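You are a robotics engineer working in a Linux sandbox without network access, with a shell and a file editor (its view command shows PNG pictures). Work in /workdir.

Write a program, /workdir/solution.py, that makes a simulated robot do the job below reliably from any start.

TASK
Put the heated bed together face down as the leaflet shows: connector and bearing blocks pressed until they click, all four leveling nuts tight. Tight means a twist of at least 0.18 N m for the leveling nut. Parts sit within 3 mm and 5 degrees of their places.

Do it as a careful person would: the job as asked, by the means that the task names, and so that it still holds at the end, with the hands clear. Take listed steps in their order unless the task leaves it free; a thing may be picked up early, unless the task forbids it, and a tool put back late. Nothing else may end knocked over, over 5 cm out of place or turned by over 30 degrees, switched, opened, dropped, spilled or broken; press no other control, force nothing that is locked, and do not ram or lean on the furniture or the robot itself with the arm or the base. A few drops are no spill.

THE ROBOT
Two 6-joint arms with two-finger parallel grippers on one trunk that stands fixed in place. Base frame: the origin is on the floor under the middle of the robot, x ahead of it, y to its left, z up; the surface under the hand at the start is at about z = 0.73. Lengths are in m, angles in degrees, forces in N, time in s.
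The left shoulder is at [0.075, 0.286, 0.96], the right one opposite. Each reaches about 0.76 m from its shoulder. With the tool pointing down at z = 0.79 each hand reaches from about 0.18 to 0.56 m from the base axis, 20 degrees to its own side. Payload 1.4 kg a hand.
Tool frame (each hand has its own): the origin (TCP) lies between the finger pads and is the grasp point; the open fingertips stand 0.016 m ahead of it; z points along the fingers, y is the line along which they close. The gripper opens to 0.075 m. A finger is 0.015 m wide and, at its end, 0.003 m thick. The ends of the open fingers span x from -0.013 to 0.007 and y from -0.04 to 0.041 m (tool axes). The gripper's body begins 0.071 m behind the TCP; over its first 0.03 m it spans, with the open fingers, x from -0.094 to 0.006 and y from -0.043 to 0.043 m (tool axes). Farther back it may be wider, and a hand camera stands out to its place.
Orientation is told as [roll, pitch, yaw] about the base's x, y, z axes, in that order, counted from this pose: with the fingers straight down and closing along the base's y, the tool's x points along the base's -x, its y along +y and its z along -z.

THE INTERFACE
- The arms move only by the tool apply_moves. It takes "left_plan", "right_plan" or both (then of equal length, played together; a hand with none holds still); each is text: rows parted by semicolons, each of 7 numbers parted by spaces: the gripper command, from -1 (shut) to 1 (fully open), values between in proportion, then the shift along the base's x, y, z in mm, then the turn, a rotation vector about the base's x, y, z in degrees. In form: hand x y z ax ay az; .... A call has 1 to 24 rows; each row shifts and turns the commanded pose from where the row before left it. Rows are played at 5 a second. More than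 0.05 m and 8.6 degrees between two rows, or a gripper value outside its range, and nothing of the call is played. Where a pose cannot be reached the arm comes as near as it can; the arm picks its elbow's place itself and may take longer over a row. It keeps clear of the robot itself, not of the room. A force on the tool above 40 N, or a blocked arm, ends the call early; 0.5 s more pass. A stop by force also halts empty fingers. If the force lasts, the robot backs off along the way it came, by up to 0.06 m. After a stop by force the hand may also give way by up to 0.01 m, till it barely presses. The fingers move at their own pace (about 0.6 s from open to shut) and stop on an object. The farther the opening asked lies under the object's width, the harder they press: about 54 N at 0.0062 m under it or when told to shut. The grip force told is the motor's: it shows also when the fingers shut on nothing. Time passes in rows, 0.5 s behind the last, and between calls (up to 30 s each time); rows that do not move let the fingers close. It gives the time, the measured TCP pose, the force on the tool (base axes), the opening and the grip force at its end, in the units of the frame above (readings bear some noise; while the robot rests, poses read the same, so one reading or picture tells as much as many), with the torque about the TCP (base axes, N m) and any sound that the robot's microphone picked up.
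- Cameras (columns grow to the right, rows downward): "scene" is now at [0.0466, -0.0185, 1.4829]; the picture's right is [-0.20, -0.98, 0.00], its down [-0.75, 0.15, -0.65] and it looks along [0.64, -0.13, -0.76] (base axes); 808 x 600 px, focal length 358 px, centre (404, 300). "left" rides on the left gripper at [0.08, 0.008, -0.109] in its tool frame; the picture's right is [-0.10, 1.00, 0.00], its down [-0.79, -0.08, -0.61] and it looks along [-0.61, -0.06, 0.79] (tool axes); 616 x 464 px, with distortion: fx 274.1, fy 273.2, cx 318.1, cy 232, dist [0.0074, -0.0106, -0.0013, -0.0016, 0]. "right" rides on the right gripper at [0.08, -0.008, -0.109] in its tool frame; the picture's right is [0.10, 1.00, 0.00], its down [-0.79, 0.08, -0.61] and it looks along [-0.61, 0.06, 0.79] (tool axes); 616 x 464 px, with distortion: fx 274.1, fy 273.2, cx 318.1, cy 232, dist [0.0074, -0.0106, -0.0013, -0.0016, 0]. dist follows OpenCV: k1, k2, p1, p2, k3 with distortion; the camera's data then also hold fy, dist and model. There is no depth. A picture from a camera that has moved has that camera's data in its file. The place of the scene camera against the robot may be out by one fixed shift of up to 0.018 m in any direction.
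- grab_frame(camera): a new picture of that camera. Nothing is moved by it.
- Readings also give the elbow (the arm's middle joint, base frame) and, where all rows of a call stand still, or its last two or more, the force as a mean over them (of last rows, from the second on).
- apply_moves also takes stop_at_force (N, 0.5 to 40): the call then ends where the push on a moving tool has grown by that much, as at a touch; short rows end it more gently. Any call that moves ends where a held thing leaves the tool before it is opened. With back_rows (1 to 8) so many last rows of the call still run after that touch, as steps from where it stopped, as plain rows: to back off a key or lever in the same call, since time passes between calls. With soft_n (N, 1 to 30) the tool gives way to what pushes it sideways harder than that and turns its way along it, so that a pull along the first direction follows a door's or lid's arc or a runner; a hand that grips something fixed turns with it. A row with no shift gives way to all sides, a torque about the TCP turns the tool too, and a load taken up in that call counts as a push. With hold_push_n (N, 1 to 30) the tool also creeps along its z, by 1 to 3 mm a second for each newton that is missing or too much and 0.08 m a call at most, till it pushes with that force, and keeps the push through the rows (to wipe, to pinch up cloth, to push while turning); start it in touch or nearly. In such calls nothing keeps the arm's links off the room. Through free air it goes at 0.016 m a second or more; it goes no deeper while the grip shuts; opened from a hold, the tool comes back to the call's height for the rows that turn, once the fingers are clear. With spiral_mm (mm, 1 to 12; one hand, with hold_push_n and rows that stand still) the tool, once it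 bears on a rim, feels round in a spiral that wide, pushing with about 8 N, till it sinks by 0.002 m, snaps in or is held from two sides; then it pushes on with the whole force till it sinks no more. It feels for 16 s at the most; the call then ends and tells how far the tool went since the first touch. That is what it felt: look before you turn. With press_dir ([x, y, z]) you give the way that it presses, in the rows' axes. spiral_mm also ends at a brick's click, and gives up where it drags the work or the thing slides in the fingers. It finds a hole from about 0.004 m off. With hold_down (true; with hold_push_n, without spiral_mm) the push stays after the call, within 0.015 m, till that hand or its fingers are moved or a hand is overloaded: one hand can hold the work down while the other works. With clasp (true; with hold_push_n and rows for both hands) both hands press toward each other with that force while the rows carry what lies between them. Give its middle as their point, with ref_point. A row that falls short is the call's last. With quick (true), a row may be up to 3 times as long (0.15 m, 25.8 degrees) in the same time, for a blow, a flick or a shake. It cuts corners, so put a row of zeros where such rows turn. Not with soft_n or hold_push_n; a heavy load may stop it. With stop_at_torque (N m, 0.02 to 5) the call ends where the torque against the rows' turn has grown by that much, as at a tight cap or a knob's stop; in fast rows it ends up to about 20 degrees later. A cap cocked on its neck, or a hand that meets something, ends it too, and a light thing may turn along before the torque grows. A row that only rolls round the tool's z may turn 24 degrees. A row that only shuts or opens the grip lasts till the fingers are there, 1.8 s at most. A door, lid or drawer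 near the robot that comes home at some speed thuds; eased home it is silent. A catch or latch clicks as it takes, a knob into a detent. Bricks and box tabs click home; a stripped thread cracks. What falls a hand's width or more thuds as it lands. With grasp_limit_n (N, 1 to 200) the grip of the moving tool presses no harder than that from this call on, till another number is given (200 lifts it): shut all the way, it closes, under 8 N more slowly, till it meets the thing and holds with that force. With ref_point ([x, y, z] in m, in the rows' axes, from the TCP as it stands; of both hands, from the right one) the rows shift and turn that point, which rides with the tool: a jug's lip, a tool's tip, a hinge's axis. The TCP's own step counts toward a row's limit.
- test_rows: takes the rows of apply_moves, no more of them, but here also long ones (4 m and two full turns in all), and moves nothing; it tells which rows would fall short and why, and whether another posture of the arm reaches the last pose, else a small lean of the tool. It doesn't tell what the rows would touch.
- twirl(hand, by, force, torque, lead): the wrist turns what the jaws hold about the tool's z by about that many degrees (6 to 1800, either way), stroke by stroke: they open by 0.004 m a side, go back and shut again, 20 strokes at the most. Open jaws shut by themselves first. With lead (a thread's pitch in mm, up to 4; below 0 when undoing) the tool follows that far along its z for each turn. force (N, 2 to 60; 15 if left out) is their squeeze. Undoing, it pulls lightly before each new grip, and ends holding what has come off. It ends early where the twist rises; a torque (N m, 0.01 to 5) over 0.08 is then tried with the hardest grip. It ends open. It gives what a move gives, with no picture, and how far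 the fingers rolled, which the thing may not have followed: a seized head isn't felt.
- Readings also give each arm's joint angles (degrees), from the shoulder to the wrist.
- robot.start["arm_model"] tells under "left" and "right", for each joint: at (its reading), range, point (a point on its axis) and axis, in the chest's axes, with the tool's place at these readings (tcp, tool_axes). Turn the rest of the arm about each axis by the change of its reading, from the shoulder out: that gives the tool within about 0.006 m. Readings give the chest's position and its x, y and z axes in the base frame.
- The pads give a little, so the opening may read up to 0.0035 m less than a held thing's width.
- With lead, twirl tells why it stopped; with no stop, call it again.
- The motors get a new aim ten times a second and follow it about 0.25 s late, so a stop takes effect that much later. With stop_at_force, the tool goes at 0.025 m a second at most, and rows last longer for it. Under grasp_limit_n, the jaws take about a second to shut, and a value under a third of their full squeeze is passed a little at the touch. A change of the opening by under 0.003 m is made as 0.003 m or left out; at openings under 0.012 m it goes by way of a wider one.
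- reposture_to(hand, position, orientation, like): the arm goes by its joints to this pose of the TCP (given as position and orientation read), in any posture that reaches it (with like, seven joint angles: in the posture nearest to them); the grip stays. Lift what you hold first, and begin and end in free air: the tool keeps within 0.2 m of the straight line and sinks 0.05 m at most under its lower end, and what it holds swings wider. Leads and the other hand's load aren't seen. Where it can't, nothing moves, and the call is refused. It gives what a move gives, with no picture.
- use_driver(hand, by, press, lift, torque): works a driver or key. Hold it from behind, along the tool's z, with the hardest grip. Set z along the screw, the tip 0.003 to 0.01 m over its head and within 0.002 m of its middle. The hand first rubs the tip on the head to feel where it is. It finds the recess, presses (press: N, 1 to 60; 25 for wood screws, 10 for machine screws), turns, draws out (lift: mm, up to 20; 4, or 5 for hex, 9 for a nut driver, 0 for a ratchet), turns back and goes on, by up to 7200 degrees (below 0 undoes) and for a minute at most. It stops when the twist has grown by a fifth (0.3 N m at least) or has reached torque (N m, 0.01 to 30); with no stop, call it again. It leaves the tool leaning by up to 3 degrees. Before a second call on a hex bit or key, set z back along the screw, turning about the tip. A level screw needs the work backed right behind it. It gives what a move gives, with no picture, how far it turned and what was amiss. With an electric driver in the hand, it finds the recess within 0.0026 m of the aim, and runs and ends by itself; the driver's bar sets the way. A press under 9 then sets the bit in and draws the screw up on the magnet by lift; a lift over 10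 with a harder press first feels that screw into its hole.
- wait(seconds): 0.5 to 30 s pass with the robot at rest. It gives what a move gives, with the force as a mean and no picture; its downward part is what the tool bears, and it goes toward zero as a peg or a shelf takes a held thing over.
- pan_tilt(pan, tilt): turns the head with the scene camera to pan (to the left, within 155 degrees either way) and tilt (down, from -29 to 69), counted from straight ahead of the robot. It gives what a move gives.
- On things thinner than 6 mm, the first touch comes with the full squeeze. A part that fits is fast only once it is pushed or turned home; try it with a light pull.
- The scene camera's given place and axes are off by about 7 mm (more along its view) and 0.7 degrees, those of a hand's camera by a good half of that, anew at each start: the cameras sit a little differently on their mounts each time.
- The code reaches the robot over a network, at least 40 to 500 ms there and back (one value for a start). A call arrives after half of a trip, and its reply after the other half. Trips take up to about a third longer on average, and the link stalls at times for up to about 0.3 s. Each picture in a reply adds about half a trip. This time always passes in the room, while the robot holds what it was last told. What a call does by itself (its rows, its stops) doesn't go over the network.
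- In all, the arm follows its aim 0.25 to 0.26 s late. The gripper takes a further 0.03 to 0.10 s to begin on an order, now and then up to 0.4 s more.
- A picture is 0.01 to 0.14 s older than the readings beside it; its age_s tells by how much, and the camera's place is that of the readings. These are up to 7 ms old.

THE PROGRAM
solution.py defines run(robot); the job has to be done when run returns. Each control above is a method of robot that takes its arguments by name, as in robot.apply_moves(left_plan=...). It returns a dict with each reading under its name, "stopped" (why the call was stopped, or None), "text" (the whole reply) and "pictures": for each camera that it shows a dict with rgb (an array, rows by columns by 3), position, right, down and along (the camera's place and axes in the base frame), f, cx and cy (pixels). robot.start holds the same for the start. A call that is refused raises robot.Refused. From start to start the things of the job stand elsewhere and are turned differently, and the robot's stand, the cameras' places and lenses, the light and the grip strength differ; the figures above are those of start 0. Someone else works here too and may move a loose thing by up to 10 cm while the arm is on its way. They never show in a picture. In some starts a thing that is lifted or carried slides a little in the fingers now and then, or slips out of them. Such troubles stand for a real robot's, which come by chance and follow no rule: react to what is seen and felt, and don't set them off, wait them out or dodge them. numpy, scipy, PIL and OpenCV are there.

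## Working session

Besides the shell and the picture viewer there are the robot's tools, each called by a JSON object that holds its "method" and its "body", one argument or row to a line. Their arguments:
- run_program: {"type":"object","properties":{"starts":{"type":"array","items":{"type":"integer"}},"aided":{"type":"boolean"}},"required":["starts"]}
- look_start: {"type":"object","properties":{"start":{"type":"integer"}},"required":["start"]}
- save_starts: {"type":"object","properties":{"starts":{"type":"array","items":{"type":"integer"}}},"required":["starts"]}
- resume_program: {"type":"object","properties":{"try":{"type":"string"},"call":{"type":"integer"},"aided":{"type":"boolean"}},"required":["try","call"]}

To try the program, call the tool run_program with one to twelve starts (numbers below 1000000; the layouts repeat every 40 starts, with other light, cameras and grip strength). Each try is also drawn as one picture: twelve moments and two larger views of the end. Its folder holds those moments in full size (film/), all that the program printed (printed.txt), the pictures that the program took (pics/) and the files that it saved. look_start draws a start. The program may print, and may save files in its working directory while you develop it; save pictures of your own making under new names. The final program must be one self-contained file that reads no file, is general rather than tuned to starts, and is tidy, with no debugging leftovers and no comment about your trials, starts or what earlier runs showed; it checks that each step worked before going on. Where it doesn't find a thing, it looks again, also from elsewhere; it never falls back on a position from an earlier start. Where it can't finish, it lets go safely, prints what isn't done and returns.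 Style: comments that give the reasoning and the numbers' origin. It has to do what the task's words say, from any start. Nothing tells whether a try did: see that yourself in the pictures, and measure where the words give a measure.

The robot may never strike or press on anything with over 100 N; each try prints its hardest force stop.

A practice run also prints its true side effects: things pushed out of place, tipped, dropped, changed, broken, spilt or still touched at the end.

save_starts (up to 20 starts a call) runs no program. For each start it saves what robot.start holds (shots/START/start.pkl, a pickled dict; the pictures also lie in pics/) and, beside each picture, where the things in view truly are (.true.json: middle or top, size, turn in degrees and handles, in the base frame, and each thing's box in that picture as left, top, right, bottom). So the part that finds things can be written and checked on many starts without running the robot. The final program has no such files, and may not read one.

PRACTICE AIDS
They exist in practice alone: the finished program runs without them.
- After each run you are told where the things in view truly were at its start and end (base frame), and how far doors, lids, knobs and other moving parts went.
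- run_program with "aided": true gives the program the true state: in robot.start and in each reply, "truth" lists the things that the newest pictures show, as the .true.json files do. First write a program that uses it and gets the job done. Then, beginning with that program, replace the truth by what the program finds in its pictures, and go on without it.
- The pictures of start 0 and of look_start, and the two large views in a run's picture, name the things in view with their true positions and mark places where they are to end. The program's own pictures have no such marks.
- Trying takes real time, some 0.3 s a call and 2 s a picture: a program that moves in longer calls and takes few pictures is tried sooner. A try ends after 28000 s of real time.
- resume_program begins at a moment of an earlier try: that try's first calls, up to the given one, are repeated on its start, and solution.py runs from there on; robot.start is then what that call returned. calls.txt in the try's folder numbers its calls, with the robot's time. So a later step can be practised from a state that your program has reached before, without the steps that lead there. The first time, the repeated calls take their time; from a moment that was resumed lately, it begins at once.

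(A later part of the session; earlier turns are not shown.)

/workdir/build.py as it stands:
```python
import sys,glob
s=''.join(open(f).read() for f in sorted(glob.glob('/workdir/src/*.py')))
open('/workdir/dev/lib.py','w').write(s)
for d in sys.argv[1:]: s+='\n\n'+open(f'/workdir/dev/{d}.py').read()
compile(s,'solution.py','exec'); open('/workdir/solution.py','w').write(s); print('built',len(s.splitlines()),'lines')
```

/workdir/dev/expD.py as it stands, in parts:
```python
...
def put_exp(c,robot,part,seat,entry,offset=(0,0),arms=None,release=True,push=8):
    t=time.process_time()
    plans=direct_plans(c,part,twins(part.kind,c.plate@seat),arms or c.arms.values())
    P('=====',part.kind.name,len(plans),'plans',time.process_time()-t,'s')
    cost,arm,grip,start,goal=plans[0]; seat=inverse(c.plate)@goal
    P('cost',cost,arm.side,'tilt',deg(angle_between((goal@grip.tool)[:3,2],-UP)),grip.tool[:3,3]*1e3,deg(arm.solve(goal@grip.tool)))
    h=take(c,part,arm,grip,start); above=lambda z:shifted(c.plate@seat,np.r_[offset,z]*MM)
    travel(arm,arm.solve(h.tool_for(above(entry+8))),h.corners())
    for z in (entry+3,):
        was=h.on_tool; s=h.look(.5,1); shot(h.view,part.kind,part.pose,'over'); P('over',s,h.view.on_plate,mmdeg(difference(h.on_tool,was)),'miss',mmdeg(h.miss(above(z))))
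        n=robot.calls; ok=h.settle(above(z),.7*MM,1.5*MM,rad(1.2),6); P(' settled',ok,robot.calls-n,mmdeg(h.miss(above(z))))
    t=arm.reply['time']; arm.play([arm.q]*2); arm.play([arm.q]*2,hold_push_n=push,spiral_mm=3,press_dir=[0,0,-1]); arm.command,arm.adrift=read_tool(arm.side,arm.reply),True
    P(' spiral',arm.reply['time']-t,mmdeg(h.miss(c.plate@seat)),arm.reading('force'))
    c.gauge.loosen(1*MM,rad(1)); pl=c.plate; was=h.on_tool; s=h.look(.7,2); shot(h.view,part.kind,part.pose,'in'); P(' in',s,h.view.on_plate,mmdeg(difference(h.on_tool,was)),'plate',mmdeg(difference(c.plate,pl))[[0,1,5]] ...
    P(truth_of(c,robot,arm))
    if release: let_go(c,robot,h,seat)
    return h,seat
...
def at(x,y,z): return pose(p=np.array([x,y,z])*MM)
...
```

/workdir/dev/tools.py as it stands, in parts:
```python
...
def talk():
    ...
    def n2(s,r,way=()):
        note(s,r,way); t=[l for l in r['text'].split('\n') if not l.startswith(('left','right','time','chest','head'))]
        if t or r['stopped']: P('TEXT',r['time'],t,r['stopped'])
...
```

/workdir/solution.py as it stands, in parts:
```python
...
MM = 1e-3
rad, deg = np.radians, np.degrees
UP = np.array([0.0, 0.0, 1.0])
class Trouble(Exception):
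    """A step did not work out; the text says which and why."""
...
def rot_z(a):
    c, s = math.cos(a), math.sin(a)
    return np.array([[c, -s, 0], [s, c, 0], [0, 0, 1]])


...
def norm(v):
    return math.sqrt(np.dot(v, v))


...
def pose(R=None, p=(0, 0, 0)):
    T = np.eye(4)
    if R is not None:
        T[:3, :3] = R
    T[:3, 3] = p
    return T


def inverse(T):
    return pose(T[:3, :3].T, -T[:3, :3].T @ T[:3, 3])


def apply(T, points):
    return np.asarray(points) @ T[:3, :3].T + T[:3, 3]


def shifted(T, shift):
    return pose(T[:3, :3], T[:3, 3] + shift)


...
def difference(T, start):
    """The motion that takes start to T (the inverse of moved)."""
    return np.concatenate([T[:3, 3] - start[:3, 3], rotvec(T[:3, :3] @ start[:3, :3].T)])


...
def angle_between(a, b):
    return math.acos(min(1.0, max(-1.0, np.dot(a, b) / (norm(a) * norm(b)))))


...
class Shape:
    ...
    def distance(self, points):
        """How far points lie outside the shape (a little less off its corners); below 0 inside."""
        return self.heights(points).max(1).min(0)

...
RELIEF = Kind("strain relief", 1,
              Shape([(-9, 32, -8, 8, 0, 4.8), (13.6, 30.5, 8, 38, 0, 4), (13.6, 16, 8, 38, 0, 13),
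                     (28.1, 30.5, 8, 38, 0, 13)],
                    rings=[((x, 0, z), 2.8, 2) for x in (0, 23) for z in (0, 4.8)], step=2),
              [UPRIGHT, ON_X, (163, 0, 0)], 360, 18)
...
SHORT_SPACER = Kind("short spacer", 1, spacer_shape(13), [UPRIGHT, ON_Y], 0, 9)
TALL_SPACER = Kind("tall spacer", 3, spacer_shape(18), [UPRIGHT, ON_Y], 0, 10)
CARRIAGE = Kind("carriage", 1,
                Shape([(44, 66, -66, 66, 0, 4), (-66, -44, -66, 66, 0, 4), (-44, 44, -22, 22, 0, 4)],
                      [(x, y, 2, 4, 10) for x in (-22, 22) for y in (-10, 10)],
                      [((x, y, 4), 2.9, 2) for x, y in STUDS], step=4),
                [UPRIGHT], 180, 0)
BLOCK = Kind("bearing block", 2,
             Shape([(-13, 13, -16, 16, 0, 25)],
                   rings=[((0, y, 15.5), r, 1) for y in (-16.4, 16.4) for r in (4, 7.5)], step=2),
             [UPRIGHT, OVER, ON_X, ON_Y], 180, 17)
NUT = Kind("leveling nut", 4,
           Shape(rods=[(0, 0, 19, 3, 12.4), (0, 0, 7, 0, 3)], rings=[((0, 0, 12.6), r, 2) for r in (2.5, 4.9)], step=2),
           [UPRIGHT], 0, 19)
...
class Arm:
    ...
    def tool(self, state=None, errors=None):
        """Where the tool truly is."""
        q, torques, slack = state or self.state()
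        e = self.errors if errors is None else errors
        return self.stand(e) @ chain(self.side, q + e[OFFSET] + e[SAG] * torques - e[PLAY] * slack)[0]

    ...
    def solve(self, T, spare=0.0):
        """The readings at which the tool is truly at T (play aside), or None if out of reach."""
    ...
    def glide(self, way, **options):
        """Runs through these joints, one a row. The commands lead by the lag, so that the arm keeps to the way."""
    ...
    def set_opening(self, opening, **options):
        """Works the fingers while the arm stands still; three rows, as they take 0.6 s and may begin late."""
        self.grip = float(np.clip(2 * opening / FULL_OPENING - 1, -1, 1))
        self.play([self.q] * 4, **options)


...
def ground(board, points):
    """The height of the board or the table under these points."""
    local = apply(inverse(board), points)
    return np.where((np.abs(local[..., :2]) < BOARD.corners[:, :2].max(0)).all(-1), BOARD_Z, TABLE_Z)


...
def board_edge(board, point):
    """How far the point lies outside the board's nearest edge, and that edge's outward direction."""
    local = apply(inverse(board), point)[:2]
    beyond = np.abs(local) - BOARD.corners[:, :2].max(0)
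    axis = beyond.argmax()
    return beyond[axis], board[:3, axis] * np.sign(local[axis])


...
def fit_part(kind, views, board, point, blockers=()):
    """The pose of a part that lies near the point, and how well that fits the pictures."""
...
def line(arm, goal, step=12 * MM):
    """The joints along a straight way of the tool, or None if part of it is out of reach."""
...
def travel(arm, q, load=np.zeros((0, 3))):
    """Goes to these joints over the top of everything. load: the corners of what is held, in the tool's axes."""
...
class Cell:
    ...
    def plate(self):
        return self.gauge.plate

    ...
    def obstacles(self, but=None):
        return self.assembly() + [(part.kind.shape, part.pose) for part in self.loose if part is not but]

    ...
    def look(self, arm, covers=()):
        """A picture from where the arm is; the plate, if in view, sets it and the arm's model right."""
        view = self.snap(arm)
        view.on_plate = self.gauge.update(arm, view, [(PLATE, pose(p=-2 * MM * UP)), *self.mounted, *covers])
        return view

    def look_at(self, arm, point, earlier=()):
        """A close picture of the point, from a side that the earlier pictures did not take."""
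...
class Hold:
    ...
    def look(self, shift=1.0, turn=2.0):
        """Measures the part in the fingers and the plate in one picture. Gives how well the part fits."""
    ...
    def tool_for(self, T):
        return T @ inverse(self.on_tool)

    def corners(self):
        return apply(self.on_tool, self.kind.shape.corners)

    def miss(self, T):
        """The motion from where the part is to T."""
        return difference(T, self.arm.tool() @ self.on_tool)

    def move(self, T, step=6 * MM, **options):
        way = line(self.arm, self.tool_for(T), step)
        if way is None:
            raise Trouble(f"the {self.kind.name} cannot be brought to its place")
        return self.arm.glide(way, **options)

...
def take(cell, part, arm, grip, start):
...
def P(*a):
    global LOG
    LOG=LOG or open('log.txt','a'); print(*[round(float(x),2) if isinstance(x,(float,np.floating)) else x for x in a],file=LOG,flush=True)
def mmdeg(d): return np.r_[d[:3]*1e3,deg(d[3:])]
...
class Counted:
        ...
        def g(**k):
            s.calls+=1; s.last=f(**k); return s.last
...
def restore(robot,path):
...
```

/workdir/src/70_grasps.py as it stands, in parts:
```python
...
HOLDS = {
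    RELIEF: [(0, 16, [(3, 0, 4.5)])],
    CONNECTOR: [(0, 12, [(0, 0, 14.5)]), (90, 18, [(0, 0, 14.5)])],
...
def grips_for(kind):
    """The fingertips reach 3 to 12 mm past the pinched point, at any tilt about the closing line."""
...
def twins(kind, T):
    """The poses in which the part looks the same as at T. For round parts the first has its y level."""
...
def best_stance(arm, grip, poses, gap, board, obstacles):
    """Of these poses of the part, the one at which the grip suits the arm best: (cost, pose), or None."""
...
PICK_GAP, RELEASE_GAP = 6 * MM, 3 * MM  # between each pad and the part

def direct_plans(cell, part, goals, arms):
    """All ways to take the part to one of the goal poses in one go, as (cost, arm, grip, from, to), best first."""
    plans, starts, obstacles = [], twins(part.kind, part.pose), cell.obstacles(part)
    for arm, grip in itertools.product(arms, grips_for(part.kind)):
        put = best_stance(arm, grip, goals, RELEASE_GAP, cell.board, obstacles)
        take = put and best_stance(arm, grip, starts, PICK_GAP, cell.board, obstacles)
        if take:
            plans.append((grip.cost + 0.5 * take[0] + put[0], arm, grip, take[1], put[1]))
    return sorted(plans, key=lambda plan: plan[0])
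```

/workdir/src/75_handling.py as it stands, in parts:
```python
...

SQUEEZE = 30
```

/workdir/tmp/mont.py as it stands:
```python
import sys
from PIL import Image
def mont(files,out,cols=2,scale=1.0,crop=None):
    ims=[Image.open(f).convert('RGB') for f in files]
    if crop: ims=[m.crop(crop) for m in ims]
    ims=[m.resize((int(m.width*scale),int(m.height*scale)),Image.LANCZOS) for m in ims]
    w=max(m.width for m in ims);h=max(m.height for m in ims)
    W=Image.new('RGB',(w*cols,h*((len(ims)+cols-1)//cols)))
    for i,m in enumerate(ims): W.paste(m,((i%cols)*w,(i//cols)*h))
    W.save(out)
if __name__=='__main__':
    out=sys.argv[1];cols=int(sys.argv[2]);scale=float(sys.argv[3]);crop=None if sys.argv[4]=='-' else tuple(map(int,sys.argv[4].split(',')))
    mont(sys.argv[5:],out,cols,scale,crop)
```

```bash
cd /workdir && python3 - <<'E'
p='/workdir/src/70_grasps.py'; s=open(p).read()
s=s.replace("RELIEF: [(0, 16, [(3, 0, 4.5)])],","RELIEF: [(0, 16, [(x, 0, 4.5) for x in (-4, -1, 2)])],")
s=s[:s.index("def direct_plans")]+'''class Carry:
    """One move of a part: by which arm and grip, from which pose to which."""

    def __init__(self, cost, arm, grip, start=None, goal=None):
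        self.cost, self.arm, self.grip, self.start, self.goal = cost, arm, grip, start, goal


class Planner:
    def __init__(self, cell, part):
        self.cell, self.part, self.obstacles = cell, part, cell.obstacles(part)

    def extend(self, carries, start=None, goal=None, bound=np.inf):
        """These carries, with the best of the start or goal poses put in. With a bound, only the best one."""
        out = []
        for carry in carries:
            if carry.cost > bound:
                break
            found = best_stance(carry.arm, carry.grip, start or goal, PICK_GAP if start else RELEASE_GAP,
                                self.cell.board, self.obstacles)
            if found:
                ends = (found[1], carry.goal) if start else (carry.start, found[1])
                out.append(Carry(carry.cost + found[0] * (0.5 if start else 1), carry.arm, carry.grip, *ends))
                bound = min(bound, out[-1].cost) if bound < np.inf else bound
        return sorted(out, key=lambda carry: carry.cost)

    def free_places(self):
        """Level places with room for the hand around them, spread over what the arms reach well."""
        x, y = np.meshgrid(np.arange(0.25, 0.52, 0.015), np.arange(-0.36, 0.37, 0.015))
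        points = np.stack([x, y, 0 * x], -1).reshape(-1, 3)
        points[:, 2] = ground(self.cell.board, points)
        size = self.part.kind.shape.radius
        room = np.min([shape.distance(apply(inverse(T), points + 8 * MM * UP)) for shape, T in self.obstacles], 0)
        level = np.abs([board_edge(self.cell.board, p)[0] for p in points]) > size + 12 * MM
        places = []
        for wish in ((0.33, 0), (0.4, 0.2), (0.4, -0.2), (0.3, 0.1), (0.3, -0.1)):
            cost = np.linalg.norm(points[:, :2] - wish, axis=1) - 2 * np.minimum(room, size + 0.05)
            places.append(points[np.where(level & (room > size + 15 * MM), cost, np.inf).argmin()])
        return np.unique(places, axis=0)

    def first_carry(self, goals):
        """The carry to the goal; or, if that is none or a poor one, to a place from where there is a better."""
        kind, starts = self.part.kind, twins(self.part.kind, self.part.pose)
        grips = sorted((Carry(g.cost, arm, g) for arm in self.cell.arms.values() for g in grips_for(kind)),
                       key=lambda carry: carry.cost)
        puts = self.extend(grips, goal=goals)
        best = self.extend(puts, start=starts, bound=99)
        cost, final = (best[0].cost, True) if best else (99, False)
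        if puts and cost > puts[0].cost + REGRIP_COST:
            takes = self.extend(grips, start=starts)
            for place, turn in itertools.product(self.free_places(), np.arange(0, max(kind.period, 0.1), rad(30))):
                between = twins(kind, pose(rot_z(turn), place))
                second = self.extend(puts, start=between, bound=cost - REGRIP_COST)
                first = second and self.extend(takes, goal=between, bound=3 * (cost - REGRIP_COST - second[0].cost))
                if first and first[0].cost / 3 + second[0].cost + REGRIP_COST < cost:
                    best, cost, final = first, first[0].cost / 3 + second[0].cost + REGRIP_COST, False
        if not best:
            raise Trouble(f"no grip brings the {kind.name} to its place")
        return best[0], final


REGRIP_COST = 1.0
'''
open(p,'w').write(s)
s=open('/workdir/dev/expD.py').read()
a=s.index("    plans=direct_plans"); b=s.index("    h=take(")
s=s[:a]+'''    while True:
        k,final=Planner(c,part).first_carry(twins(part.kind,c.plate@seat)); arm,grip,start,goal=k.arm,k.grip,k.start,k.goal
        P('=====',part.kind.name,final,time.process_time()-t,'s cost',k.cost,arm.side,'tilt',deg(angle_between((goal@grip.tool)[:3,2],-UP)),grip.tool[:3,3]*1e3,deg(arm.solve(goal@grip.tool)))
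        if final: break
        h=take(c,part,arm,grip,start); travel(arm,arm.solve(h.tool_for(shifted(goal,25*MM*UP))),h.corners()); h.look(); h.move(shifted(goal,-1*MM*UP)); h.look(); P('set',mmdeg(h.miss(goal)))
        arm.set_opening(grip.width+2*PICK_GAP); arm.glide(line(arm,shifted(arm.tool(),35*MM*UP))); E=[]
        for i in range(2): E.append(c.look_at(arm,part.centre,E))
        part.pose,s=fit_part(part.kind,E,c.board,part.centre); P('refound',s,mmdeg(difference(part.pose,goal)))
    seat=inverse(c.plate)@goal
'''+s[b:]
open('/workdir/dev/expD.py','w').write(s)
E
python3 build.py tools expD && cat > tmp/t15.py <<'E'
import sys; sys.path.insert(0,'.')
exec(open('solution.py').read())
c=restore(None,'runs/013_start39/found.pkl'); c.loose=c.loose[1:-1]; of=lambda k:[p for p in c.loose if p.kind is k]
for part,seat in [(of(RELIEF)[0],at(-55,55,0)),(of(SHORT_SPACER)[0],at(-55,55,5)),(of(TALL_SPACER)[0],at(55,55,0)),(of(CARRIAGE)[0],at(0,0,18)),(of(BLOCK)[0],at(22,0,22)),(of(NUT)[0],at(55,55,22))]:
    t=time.time(); k,f=Planner(c,part).first_carry(twins(part.kind,c.plate@seat)); print(part.kind.name,f,time.time()-t)
    print('  ',round(k.cost,2),k.arm.side,k.goal[:3,3],deg(angle_between((k.goal@k.grip.tool)[:3,2],-UP)).round(),k.grip.tool[:3,3]*1e3,deg(k.arm.solve(k.start@k.grip.tool)).round(),deg(k.arm.solve(k.goal@k.grip.tool)).round())
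E
python3 tmp/t15.py
```

```text
built 1586 linesTraceback (most recent call last):
  File "/workdir/tmp/t15.py", line 5, in <module>
    t=time.time(); k,f=Planner(c,part).first_carry(twins(part.kind,c.plate@seat)); print(part.kind.name,f,time.time()-t)
                       ~~~~~~~~~~~~~~~~~~~~~~~~~~~^^^^^^^^^^^^^^^^^^^^^^^^^^^^^^^
  File "<string>", line 1409, in first_carry
Trouble: no grip brings the strain relief to its place
```

```bash
cd /workdir && python3 - <<'E'
p='/workdir/src/70_grasps.py'; s=open(p).read()
s=s.replace("RELIEF: [(0, 16, [(x, 0, 4.5) for x in (-4, -1, 2)])],","RELIEF: [(0, 16, [(x, 0, 4.5) for x in (-4, -1, 2)]), (90, 16.9, [(22, 16, 8), (22, 22, 8)])],")
open(p,'w').write(s)
E
sed -i 's/^SQUEEZE = 30/SQUEEZE = 45/' src/75_handling.py; python3 build.py tools expD && python3 tmp/t15.py
```

```text
built 1586 lines
strain relief True 0.29845118522644043
   3.55 left [0.51 0.05 0.75] 18.0 [22.   17.98 20.36] [-26.  33. 114.  40.  15. 110.] [-31.  69.  43.  52.   8.  28.]
short spacer True 3.716632604598999
   3.19 right [0.51 0.05 0.75] 30.0 [-6.5   0.   18.76] [66. 54. 80. 22. 16. 36.] [37. 62. 60. 30.  3. 11.]
tall spacer True 2.0485458374023438
   1.1 right [ 0.52 -0.06  0.75] 18.0 [-3.4   0.   22.46] [51. 44. 94. 26.  2. 15.] [28. 60. 62. 42. -1.  6.]
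carriage True 0.6238570213317871
   1.34 left [ 0.46 -0.    0.77] 18.0 [-3.4   0.   12.46] [-10.  50.  83.  44. -19. -80.] [-37.  57.  65.  46. -16. -53.]
bearing block True 0.2874157428741455
   0.85 right [ 0.46 -0.03  0.77] 18.0 [-0.   -2.47 22.61] [  3.  30. 120.  29. -19. -73.] [ 35.  51.  73.  43. -12. -29.]
leveling nut True 2.5019209384918213
   1.81 right [ 0.52 -0.06  0.77] 18.0 [-4.02  0.   20.06] [-0. 53. 78. 34.  3. 18.] [28. 58. 61. 45. -1.  6.]
```

{"method": "resume_program", "body": {
  "try": "013_start39",
  "call": 98,
  "aided": true
}}

```text
start 39: the program ran to its end; ended at 683 s after 249 calls; force stops 1, the hardest at 40 N; side effects: hotbed block1 is still touched; picture: runs/015_start39/film.png
truly, at the start (base frame, m): heated bed plate middle [0.457, -0.009, 0.76], turned -89.0 degrees; strain relief middle [0.355, 0.16, 0.748], turned -6.0 degrees; tall bed spacer middle [0.403, 0.33, 0.751], turned 87.0 degrees; tall bed spacer middle [0.331, 0.04, 0.751], turned -177.0 degrees; short bed spacer middle [0.245, 0.18, 0.736], turned 87.0 degrees; tall bed spacer middle [0.412, 0.114, 0.751], turned -149.0 degrees; bed carriage middle [0.5, 0.207, 0.756], turned -89.0 degrees; heater connector middle [0.383, 0.242, 0.748], turned -154.0 degrees; linear bearing block middle [0.334, -0.076, 0.754], turned 92.0 degrees; linear bearing block middle [0.383, -0.302, 0.754], turned 15.0 degrees; leveling nut middle [0.402, -0.132, 0.748], turned 158.0 degrees; leveling nut middle [0.31, -0.32, 0.748], turned 162.0 degrees; leveling nut middle [0.288, -0.143, 0.746], turned -150.0 degrees; leveling nut middle [0.539, -0.308, 0.748], turned -41.0 degrees; green work board middle [0.442, -0.009, 0.74], turned -89.0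 degrees
truly, at the end (base frame, m): heated bed plate middle [0.458, -0.009, 0.76], turned -89.0 degrees; strain relief middle [0.531, 0.035, 0.757], turned -37.0 degrees; tall bed spacer middle [0.402, 0.046, 0.758], turned 49.0 degrees; tall bed spacer middle [0.525, -0.05, 0.757], turned 145.0 degrees; short bed spacer middle [0.512, 0.048, 0.761], turned 52.0 degrees; tall bed spacer middle [0.415, -0.076, 0.757], turned -142.0 degrees; bed carriage middle [0.459, -0.009, 0.771], turned -89.0 degrees; heater connector middle [0.315, 0.254, 0.748], turned -148.0 degrees; linear bearing block middle [0.46, -0.039, 0.787], turned 90.0 degrees; linear bearing block middle [0.456, 0.023, 0.787], turned 91.0 degrees; leveling nut middle [0.402, -0.132, 0.748], turned 158.0 degrees; leveling nut middle [0.31, -0.319, 0.748], turned 162.0 degrees; leveling nut middle [0.288, -0.143, 0.745], turned -151.0 degrees; leveling nut middle [0.539, -0.308, 0.748], turned -41.0 degrees; green work board middle [0.442, -0.009, 0.74], turned -89.0 degrees; orange cloth middle [0.428, 0.516, 0.748], its own corners [[0.534, 0.539, 0.731], [0.427, 0.546, 0.731], [0.362, 0.446, 0.744], [0.47, 0.571, 0.732]], 25% lying open
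```

```bash
cd /workdir; grep -v "^take\|^ miss" runs/015_start39/log.txt | cut -c1-330 | sed 's/\[(.ed plate.*//' ; python3 tmp/mont.py tmp/a.png 12 0.6 - runs/015_start39/s/*.jpg
```

```text
===== strain relief True 0.3 s cost 3.55 left tilt 18.0 [22.   17.98 20.36] [-30.98  69.49  43.28  51.51   8.07  28.44]
 shut 17.0 49.8 0.41 [ 0.66 -1.1   1.19  3.1   0.84 -1.09]
over 0.6 83 [ 0.27 -0.7  -0.04 -2.09 -0.75  0.07] miss [ 0.23 -0.14 -5.05 -2.17  0.56 -0.43]
 settled False 6 [-0.38  0.02 -1.89 -1.77 -0.25  0.32]
TEXT 249.1 ['the left tool went since the first touch: [0.0007, 0.0002, 0.0009]'] None
 spiral 19.2 [ -2.06   3.16 -28.73  -0.9    2.48  -0.27] [3.3, -2.5, 10.5]
 in 0.63 63 [-0.25 -0.43 -1.79 -1.25  0.74  0.04] plate [-1.18 -0.78 -0.14] miss [ -3.01   3.25 -31.81  -2.     1.84  -0.77]

 opened [ -2.31  -0.24 -18.5    0.23   0.63   0.32] [0.4, -0.4, 1.1]
 anchor [ 0.05  0.06 -0.03  0.07  0.08 -0.01]
 done 0.16 [-0.41 -0.03  0.67  0.14  2.    0.27] 
===== short spacer False 3.62 s cost 4.54 left tilt 18.0 [ 4.02  0.   19.86] [-34.26  43.36 103.51  43.4   13.43 -57.55]
TEXT 274.0 ['stops so far: 1, the hardest at 40 N', 'stopped in row 2 (left hand): the force on the tool passed its limit at 40 N (the readings are from after the stop); the commanded pose is now the measured one'] stopped in row 2 (left hand): the force on the tool passed its limit at 40 N (the readings are from after the stop)
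TEXT 275.4 ['stops so far: 1, the hardest at 40 N'] None
 shut 12.4 49.7 0.6 [-0.91 -0.31 -0.51  1.71 -0.23  1.15]
TEXT 277.4 ['stops so far: 1, the hardest at 40 N'] None
TEXT 281.6 ['stops so far: 1, the hardest at 40 N'] None
TEXT 282.4 ['stops so far: 1, the hardest at 40 N'] None
TEXT 284.3 ['stops so far: 1, the hardest at 40 N'] None
set [ 1.4  -0.05  0.38  1.66  1.23 -0.41]
TEXT 285.9 ['stops so far: 1, the hardest at 40 N'] None
TEXT 287.3 ['stops so far: 1, the hardest at 40 N'] None
TEXT 289.9 ['stops so far: 1, the hardest at 40 N'] None
TEXT 294.5 ['stops so far: 1, the hardest at 40 N'] None
refound 0.88 [-0.16  0.66 -0.55 -0.33  0.14 87.46]
===== short spacer True 5.78 s cost 2.45 left tilt 12.0 [-2.7   0.   20.22] [-29.3   65.92  49.21  52.59  -1.3   -2.12]
TEXT 297.7 ['stops so far: 1, the hardest at 40 N'] None
TEXT 301.3 ['stops so far: 1, the hardest at 40 N'] None
TEXT 303.2 ['stops so far: 1, the hardest at 40 N'] None
TEXT 304.4 ['stops so far: 1, the hardest at 40 N'] None
TEXT 305.8 ['stops so far: 1, the hardest at 40 N'] None
TEXT 307.2 ['stops so far: 1, the hardest at 40 N'] None
TEXT 308.6 ['stops so far: 1, the hardest at 40 N'] None
 shut 12.4 49.5 0.3 [-0.57 -1.18 -0.21 -0.04  0.    0.03]
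TEXT 310.7 ['stops so far: 1, the hardest at 40 N'] None
TEXT 315.5 ['stops so far: 1, the hardest at 40 N'] None
over 0.43 121 [-0.86  0.73 -1.05 -0.08 -0.35 -0.15] miss [-0.11 -1.76 -4.17  0.2   0.2  -0.34]
TEXT 317.0 ['stops so far: 1, the hardest at 40 N'] None
TEXT 318.2 ['stops so far: 1, the hardest at 40 N'] None
TEXT 319.4 ['stops so far: 1, the hardest at 40 N'] None
TEXT 320.6 ['stops so far: 1, the hardest at 40 N'] None
TEXT 321.8 ['stops so far: 1, the hardest at 40 N'] None
TEXT 323.0 ['stops so far: 1, the hardest at 40 N'] None
 settled True 6 [-0.12 -0.01 -1.3   1.09 -0.02 -0.05]
TEXT 324.0 ['stops so far: 1, the hardest at 40 N'] None
TEXT 342.6 ['the left tool went since the first touch: [-0.0005, 0.0003, -0.0178]', 'stops so far: 1, the hardest at 40 N'] None
 spiral 19.6 [-1.38  0.34 -6.29  0.74 -0.67 -0.04] [-4.3, 1.4, 0.1]
 in 0.42 90 [ 0.39 -0.86 -0.11  0.98 -0.11 -0.16] plate [0.63 0.33 0.16] miss [-0.25  1.61 -6.44  1.67 -1.04  0.2 ]

TEXT 344.3 ['stops so far: 1, the hardest at 40 N'] None
 opened [ 2.19 -0.96 -4.93 -0.16 -0.37 -0.18] [-2.6, 1.7, 0.2]
TEXT 345.7 ['stops so far: 1, the hardest at 40 N'] None
TEXT 346.5 ['stops so far: 1, the hardest at 40 N'] None
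 anchor [-0.08  0.07 -0.21  0.29 -0.03 -0.01]
 done 0.7 [-0.29 -0.16  1.32 -0.76  0.77  0.  ] 
===== tall spacer True 2.01 s cost 1.11 right tilt 18.0 [-3.4   0.   22.46] [28.12 60.42 61.19 42.63 -0.62  6.43]
TEXT 353.6 ['stops so far: 1, the hardest at 40 N'] None
TEXT 355.0 ['stops so far: 1, the hardest at 40 N'] None
TEXT 360.0 ['stops so far: 1, the hardest at 40 N'] None
TEXT 361.9 ['stops so far: 1, the hardest at 40 N'] None
TEXT 363.1 ['stops so far: 1, the hardest at 40 N'] None
TEXT 364.3 ['stops so far: 1, the hardest at 40 N'] None
TEXT 365.6 ['stops so far: 1, the hardest at 40 N'] None
TEXT 366.8 ['stops so far: 1, the hardest at 40 N'] None
TEXT 367.9 ['stops so far: 1, the hardest at 40 N'] None
TEXT 369.2 ['stops so far: 1, the hardest at 40 N'] None
TEXT 370.4 ['stops so far: 1, the hardest at 40 N'] None
TEXT 371.6 ['stops so far: 1, the hardest at 40 N'] None
TEXT 372.9 ['stops so far: 1, the hardest at 40 N'] None
TEXT 374.1 ['stops so far: 1, the hardest at 40 N'] None
TEXT 375.8 ['stops so far: 1, the hardest at 40 N'] None
TEXT 377.2 ['stops so far: 1, the hardest at 40 N'] None
 shut 12.4 50.2 0.63 [-0.64 -1.14 -0.15  2.57  1.4  -1.18]
TEXT 379.2 ['stops so far: 1, the hardest at 40 N'] None
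TEXT 382.8 ['stops so far: 1, the hardest at 40 N'] None
over 0.53 66 [ 0.43 -0.53  0.66 -0.12  0.35  0.16] miss [-0.68  2.8  -0.99  0.22 -0.74  0.51]
TEXT 384.2 ['stops so far: 1, the hardest at 40 N'] None
 settled True 1 [-0.37  0.17 -1.37  0.06 -0.65  0.04]
TEXT 385.2 ['stops so far: 1, the hardest at 40 N'] None
TEXT 404.1 ['the right tool went since the first touch: [0.0002, 0.0001, 0.0001]', 'stops so far: 1, the hardest at 40 N'] None
 spiral 19.9 [ -3.76  -5.17 -29.22  -2.72   3.85   0.59] [1.4, -1.4, 8.7]
 in 0.55 78 [-0.57  0.82  0.02 -1.28  0.74  0.5 ] plate [-2.46 -0.34  0.09] miss [ -6.37  -6.64 -29.93  -3.56   2.55   0.6 ]

TEXT 405.7 ['stops so far: 1, the hardest at 40 N'] None
 opened [-13.35  -3.93 -18.31  -1.35   2.7    0.13] [-0.3, 0.8, 0.5]
TEXT 407.1 ['stops so far: 1, the hardest at 40 N'] None
TEXT 407.9 ['stops so far: 1, the hardest at 40 N'] None
 anchor [-0.02 -0.    0.08  0.09 -0.01 -0.03]
 done 0.11 [-0.1   0.07  0.32  0.6   0.65 -0.  ] 
===== tall spacer True 3.45 s cost 1.0 left tilt 18.0 [-3.4   0.   22.46] [-46.82  54.34  72.33  34.73  -0.72   0.52]
TEXT 416.4 ['stops so far: 1, the hardest at 40 N'] None
TEXT 417.8 ['stops so far: 1, the hardest at 40 N'] None
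TEXT 422.0 ['stops so far: 1, the hardest at 40 N'] None
TEXT 423.8 ['stops so far: 1, the hardest at 40 N'] None
TEXT 425.0 ['stops so far: 1, the hardest at 40 N'] None
TEXT 426.4 ['stops so far: 1, the hardest at 40 N'] None
TEXT 427.8 ['stops so far: 1, the hardest at 40 N'] None
TEXT 429.2 ['stops so far: 1, the hardest at 40 N'] None
 shut 12.7 49.5 0.5 [-1.01  0.47 -0.06 -0.64  0.26  0.47]
TEXT 431.3 ['stops so far: 1, the hardest at 40 N'] None
TEXT 434.9 ['stops so far: 1, the hardest at 40 N'] None
over 0.46 111 [-0.39  0.53  0.   -0.34  0.57  0.16] miss [ 1.6  -2.87 -2.63 -1.13 -0.4   0.09]
TEXT 436.3 ['stops so far: 1, the hardest at 40 N'] None
TEXT 437.5 ['stops so far: 1, the hardest at 40 N'] None
TEXT 438.7 ['stops so far: 1, the hardest at 40 N'] None
TEXT 439.9 ['stops so far: 1, the hardest at 40 N'] None
TEXT 441.1 ['stops so far: 1, the hardest at 40 N'] None
 settled True 5 [ 0.24  0.31  1.44 -0.5  -0.32  0.03]
TEXT 442.1 ['stops so far: 1, the hardest at 40 N'] None
TEXT 460.5 ['the left tool went since the first touch: [0.0003, 0.0, 0.0001]', 'stops so far: 1, the hardest at 40 N'] None
 spiral 19.4 [ -4.25   4.61 -30.05   3.12   3.11   0.29] [0.4, -0.3, 9.5]
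 in 0.56 82 [ 0.24  0.69  0.41 -2.51  1.36  0.76] plate [-0.56  0.7   0.  ] miss [ -5.31   4.95 -29.71   0.3    3.94   0.13]

TEXT 462.1 ['stops so far: 1, the hardest at 40 N'] None
 opened [-10.3   11.13 -19.82   2.27   2.2    0.06] [-0.2, 0.6, 0.6]
TEXT 463.5 ['stops so far: 1, the hardest at 40 N'] None
TEXT 464.4 ['stops so far: 1, the hardest at 40 N'] None
 anchor [-0.04  0.09 -0.05  0.16 -0.1   0.04]
 done 0.18 [ 0.28  0.11  0.43 -0.08 -1.18 -0.  ] 
===== tall spacer True 3.98 s cost 0.91 left tilt 12.0 [-2.29  0.   22.76] [-36.73  44.45  90.96  32.41   0.15   5.4 ]
TEXT 470.0 ['stops so far: 1, the hardest at 40 N'] None
TEXT 475.0 ['stops so far: 1, the hardest at 40 N'] None
TEXT 476.8 ['stops so far: 1, the hardest at 40 N'] None
TEXT 478.0 ['stops so far: 1, the hardest at 40 N'] None
TEXT 479.2 ['stops so far: 1, the hardest at 40 N'] None
TEXT 480.4 ['stops so far: 1, the hardest at 40 N'] None
TEXT 481.6 ['stops so far: 1, the hardest at 40 N'] None
TEXT 482.8 ['stops so far: 1, the hardest at 40 N'] None
TEXT 484.2 ['stops so far: 1, the hardest at 40 N'] None
TEXT 485.6 ['stops so far: 1, the hardest at 40 N'] None
TEXT 487.0 ['stops so far: 1, the hardest at 40 N'] None
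 shut 12.4 50.5 0.14 [-0.59  0.29 -0.18  1.53 -0.04 -0.78]
TEXT 489.0 ['stops so far: 1, the hardest at 40 N'] None
TEXT 493.2 ['stops so far: 1, the hardest at 40 N'] None
over 0.12 120 [ 0.25 -0.33  0.03  0.11  0.35 -0.04] miss [ 2.45 -0.31 -2.   -0.25 -0.75 -0.05]
TEXT 494.6 ['stops so far: 1, the hardest at 40 N'] None
TEXT 495.9 ['stops so far: 1, the hardest at 40 N'] None
 settled True 2 [-0.08 -0.2  -0.45 -0.22 -0.28 -0.11]
TEXT 496.9 ['stops so far: 1, the hardest at 40 N'] None
TEXT 509.6 ['the left tool went since the first touch: [-0.0006, 0.0012, -0.0287]', 'stops so far: 1, the hardest at 40 N', 'stopped in row 2 (left hand): it sank and bears again, or is held from two sides; the commanded pose is now the measured one'] stopped in row 2 (left hand): it sank and bears again, or is held from two sid
 spiral 13.7 [-1.07 -0.12  3.21 -0.2  -1.39  0.31] [-0.9, 0.7, 4.3]
 in 0.3 109 [ 0.03  1.24  0.42 -1.14  0.71  0.32] plate [ 0.33  0.01 -0.06] miss [-1.32 -1.14  3.58 -1.58 -1.45  0.28]

TEXT 511.3 ['stops so far: 1, the hardest at 40 N'] None
 opened [ 0.12  0.02  0.24 -0.1   0.04  0.01] [0.1, 0.3, -0.2]
TEXT 512.7 ['stops so far: 1, the hardest at 40 N'] None
TEXT 513.5 ['stops so far: 1, the hardest at 40 N'] None
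 anchor [-0.02  0.07 -0.01  0.01 -0.08 -0.04]
 done 0.81 [-0.15  0.25 -0.09 -0.01 -0.6   0.  ] 
SAVED spacers call 260
===== carriage True 0.7 s cost 1.35 left tilt 18.0 [-3.4   0.   12.46] [-36.74  57.58  64.    46.72 -15.65 -53.11]
TEXT 515.8 ['stops so far: 1, the hardest at 40 N'] None
TEXT 520.9 ['stops so far: 1, the hardest at 40 N'] None
TEXT 522.7 ['stops so far: 1, the hardest at 40 N'] None
TEXT 523.9 ['stops so far: 1, the hardest at 40 N'] None
TEXT 525.3 ['stops so far: 1, the hardest at 40 N'] None
TEXT 526.5 ['stops so far: 1, the hardest at 40 N'] None
TEXT 527.9 ['stops so far: 1, the hardest at 40 N'] None
TEXT 529.3 ['stops so far: 1, the hardest at 40 N'] None
 shut 43.4 49.7 0.7 [-0.28 -0.29  0.24 -0.11  0.04  0.23]
TEXT 531.3 ['stops so far: 1, the hardest at 40 N'] None
TEXT 535.3 ['stops so far: 1, the hardest at 40 N'] None
over 0.83 92 [-0.15  0.14 -0.03 -0.09 -0.03  0.02] miss [ 2.75 -1.47 -0.48 -0.28 -0.48  0.  ]
TEXT 536.8 ['stops so far: 1, the hardest at 40 N'] None
 settled True 1 [-0.58 -0.39 -1.24 -0.1   0.32  0.11]
TEXT 537.8 ['stops so far: 1, the hardest at 40 N'] None
TEXT 556.4 ['the left tool went since the first touch: [0.0007, 0.0, -0.0005]', 'stops so far: 1, the hardest at 40 N'] None
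 spiral 19.6 [ -1.07   2.75 -11.99   2.32   2.11   0.38] [3.7, -0.9, 9.3]
 in 0.56 89 [-0.12 -0.03 -0.76  0.36  0.49  0.16] plate [-2.11 -2.35 -0.15] miss [ -3.15   0.5  -12.86   1.84   1.8    0.51]

TEXT 558.0 ['stops so far: 1, the hardest at 40 N'] None
 opened [ -2.42   4.37 -10.74   0.9    0.18   0.24] [-0.1, 0.5, 1.3]
TEXT 559.4 ['stops so far: 1, the hardest at 40 N'] None
TEXT 560.2 ['stops so far: 1, the hardest at 40 N'] None
 anchor [ 0.06  0.09  0.02 -0.08  0.02  0.04]
 done 0.79 [-0.51  0.74  0.24  0.97 -0.76  0.04] 
SAVED carriage call 282
===== bearing block True 0.25 s cost 1.05 right tilt 18.0 [-0.   -2.47 22.61] [ 39.29  58.14  59.76  49.8  -12.49 -32.99]
TEXT 565.9 ['stops so far: 1, the hardest at 40 N'] None
TEXT 567.3 ['stops so far: 1, the hardest at 40 N'] None
TEXT 571.9 ['stops so far: 1, the hardest at 40 N'] None
TEXT 573.7 ['stops so far: 1, the hardest at 40 N'] None
TEXT 574.9 ['stops so far: 1, the hardest at 40 N'] None
TEXT 576.1 ['stops so far: 1, the hardest at 40 N'] None
TEXT 577.3 ['stops so far: 1, the hardest at 40 N'] None
TEXT 578.7 ['stops so far: 1, the hardest at 40 N'] None
TEXT 580.0 ['stops so far: 1, the hardest at 40 N'] None
TEXT 581.1 ['stops so far: 1, the hardest at 40 N'] None
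TEXT 582.4 ['stops so far: 1, the hardest at 40 N'] None
TEXT 583.6 ['stops so far: 1, the hardest at 40 N'] None
TEXT 584.8 ['stops so far: 1, the hardest at 40 N'] None
TEXT 586.0 ['stops so far: 1, the hardest at 40 N'] None
TEXT 587.4 ['stops so far: 1, the hardest at 40 N'] None
TEXT 588.8 ['stops so far: 1, the hardest at 40 N'] None
TEXT 590.2 ['stops so far: 1, the hardest at 40 N'] None
 shut 25.4 50.2 0.27 [ 0.07 -0.22  0.23 -0.41 -0.02 -0.23]
TEXT 592.2 ['stops so far: 1, the hardest at 40 N'] None
TEXT 597.0 ['stops so far: 1, the hardest at 40 N'] None
over 0.34 0 [ 0.04 -0.31 -0.4  -0.75 -1.09  0.08] miss [-0.36 -0.1  -0.59 -0.89  0.85 -0.21]
TEXT 598.5 ['stops so far: 1, the hardest at 40 N'] None
TEXT 599.7 ['stops so far: 1, the hardest at 40 N'] None
TEXT 600.9 ['stops so far: 1, the hardest at 40 N'] None
TEXT 602.1 ['stops so far: 1, the hardest at 40 N'] None
TEXT 603.3 ['stops so far: 1, the hardest at 40 N'] None
TEXT 604.5 ['stops so far: 1, the hardest at 40 N'] None
 settled True 6 [ 0.12  0.65 -0.28 -1.07  0.31 -0.1 ]
TEXT 605.5 ['stops so far: 1, the hardest at 40 N'] None
TEXT 624.1 ['the right tool went since the first touch: [0.0002, -0.0001, 0.0004]', 'stops so far: 1, the hardest at 40 N'] None
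 spiral 19.6 [-3.19 -6.33 -5.37 -2.77  3.51  0.51] [-2.7, -5.1, 7.2]
 in 0.32 0 [-0.03  0.41  0.72 -2.19  0.98 -1.43] plate [0. 0. 0.] miss [-3.47 -6.77 -4.73 -4.33  2.51 -1.59]

TEXT 625.7 ['stops so far: 1, the hardest at 40 N'] None
 opened [-3.62  1.05 -9.22 -0.36  0.83 -0.18] [-1.8, -1.1, 3.7]
TEXT 627.1 ['stops so far: 1, the hardest at 40 N'] None
TEXT 627.9 ['stops so far: 1, the hardest at 40 N'] None
 anchor [-0.05  0.02 -0.01  0.24 -0.01  0.  ]
 done 0.13 [ 0.3  -0.46  0.47  0.2  -0.34  0.95] 
===== bearing block True 0.3 s cost 0.98 right tilt 12.0 [-0.   -1.66 22.83] [ 34.01  57.6   60.69  53.78  -7.97 -28.34]
TEXT 630.1 ['stops so far: 1, the hardest at 40 N'] None
TEXT 634.1 ['stops so far: 1, the hardest at 40 N'] None
TEXT 635.9 ['stops so far: 1, the hardest at 40 N'] None
TEXT 637.1 ['stops so far: 1, the hardest at 40 N'] None
TEXT 638.3 ['stops so far: 1, the hardest at 40 N'] None
TEXT 639.5 ['stops so far: 1, the hardest at 40 N'] None
TEXT 640.7 ['stops so far: 1, the hardest at 40 N'] None
TEXT 642.2 ['stops so far: 1, the hardest at 40 N'] None
TEXT 643.6 ['stops so far: 1, the hardest at 40 N'] None
TEXT 645.0 ['stops so far: 1, the hardest at 40 N'] None
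 shut 25.4 50.0 0.62 [-0.63 -0.16  0.87 -0.78  0.36  0.08]
TEXT 647.0 ['stops so far: 1, the hardest at 40 N'] None
TEXT 651.0 ['stops so far: 1, the hardest at 40 N'] None
over 0.61 54 [-0.01  0.12  0.38  0.16  1.58  0.28] miss [ 2.11 -0.62 -1.41  0.45 -1.95 -0.09]
TEXT 652.4 ['stops so far: 1, the hardest at 40 N'] None
TEXT 653.6 ['stops so far: 1, the hardest at 40 N'] None
TEXT 654.8 ['stops so far: 1, the hardest at 40 N'] None
TEXT 656.0 ['stops so far: 1, the hardest at 40 N'] None
TEXT 657.2 ['stops so far: 1, the hardest at 40 N'] None
TEXT 658.5 ['stops so far: 1, the hardest at 40 N'] None
 settled False 6 [-0.53  0.08 -1.04  1.1  -1.1   0.  ]
TEXT 659.5 ['stops so far: 1, the hardest at 40 N'] None
TEXT 678.5 ['the right tool went since the first touch: [0.0002, -0.0001, 0.0001]', 'stops so far: 1, the hardest at 40 N'] None
 spiral 20.0 [-4.46 -3.12 -2.99 -0.84  1.44  0.24] [-3.2, -3.5, 5.9]
 in 0.73 35 [ 0.13 -0.99  0.5   2.07  2.5   1.03] plate [-1.55  1.32  0.36] miss [-5.92 -0.87 -2.64  0.97 -1.02  2.09]

TEXT 680.1 ['stops so far: 1, the hardest at 40 N'] None
 opened [-2.43 -1.85 -9.15 -0.64  0.95 -0.08] [-1.7, -1.0, 5.0]
TEXT 681.5 ['stops so far: 1, the hardest at 40 N'] None
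TEXT 682.4 ['stops so far: 1, the hardest at 40 N'] None
 anchor [-0.06  0.04 -0.01  0.11  0.07 -0.02]
 done 0.08 [-0.16  0.13 -0.38 -0.88  0.61 -0.33] 
SAVED blocks call 347
```

View /workdir/tmp/a.png

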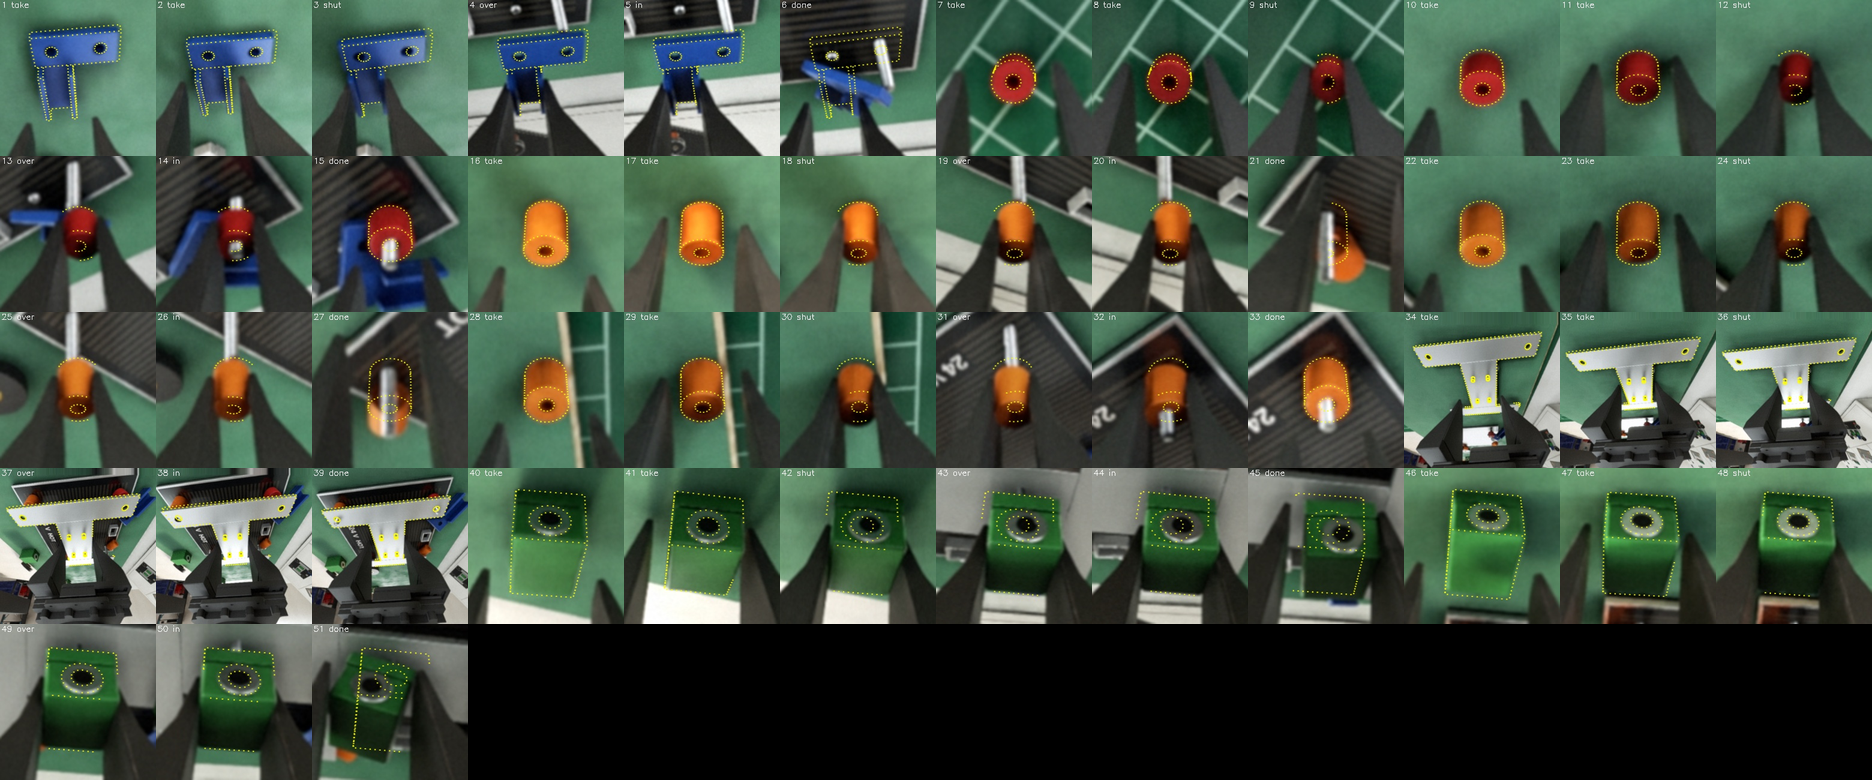

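```bash
cd /workdir
sed -i "s/not l.startswith(('left','right','time','chest','head'))/not l.startswith(('left','right','time','chest','head','stops so'))/" dev/tools.py
grep -n "27[0-9]\.\|26[0-9]\." runs/015_start39/calls.txt; ls runs/015_start39/film runs/015_start39/pics | head -40; cat runs/015_start39/printed.txt | head; grep -B3 -A4 "TEXT 274" runs/015_start39/log.txt | cut -c1-200
```

```text
128:128 263.9 s apply_moves
129:129 264.0 s grab_frame
130:130 265.7 s apply_moves
131:131 266.9 s apply_moves
132:132 268.1 s apply_moves
133:133 269.3 s apply_moves
134:134 270.5 s apply_moves
135:135 271.7 s apply_moves
136:136 272.9 s apply_moves
137:137 273.0 s grab_frame
138:138 274.0 s apply_moves
139:139 275.4 s apply_moves
140:140 275.5 s grab_frame
141:141 277.4 s apply_moves
runs/015_start39/film:
00_199s.png
01_210s.png
02_249s.png
03_282s.png
04_315s.png
05_362s.png
06_383s.png
07_426s.png
08_486s.png
09_556s.png
10_624s.png
11_683s.png

runs/015_start39/pics:
123_scene.json
123_scene.png
127_left.json
127_left.png
133_left.json
133_left.png
136_left.json
136_left.png
140_left.json
140_left.png
150_left.json
150_left.png
154_left.json
154_left.png
158_left.json
158_left.png
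166_left.json
166_left.png
169_left.json
169_left.png
174_left.json
174_left.png
176_left.json
176_left.png
180_left.json
take short spacer 0.89 [-0.89  0.61  0.72  0.22 -0.08  0.02] 0
take short spacer 0.84 [ 0.66 -0.34  0.67 -0.38 -0.01 -0.03] 0
 miss [ 0.78 -0.39  0.94 -0.53  0.37  0.18]
TEXT 274.0 ['stops so far: 1, the hardest at 40 N', 'stopped in row 2 (left hand): the force on the tool passed its limit at 40 N (the readings are from after the stop); the commanded pose is now the 
TEXT 275.4 ['stops so far: 1, the hardest at 40 N'] None
 shut 12.4 49.7 0.6 [-0.91 -0.31 -0.51  1.71 -0.23  1.15]
TEXT 277.4 ['stops so far: 1, the hardest at 40 N'] None
TEXT 281.6 ['stops so far: 1, the hardest at 40 N'] None
```

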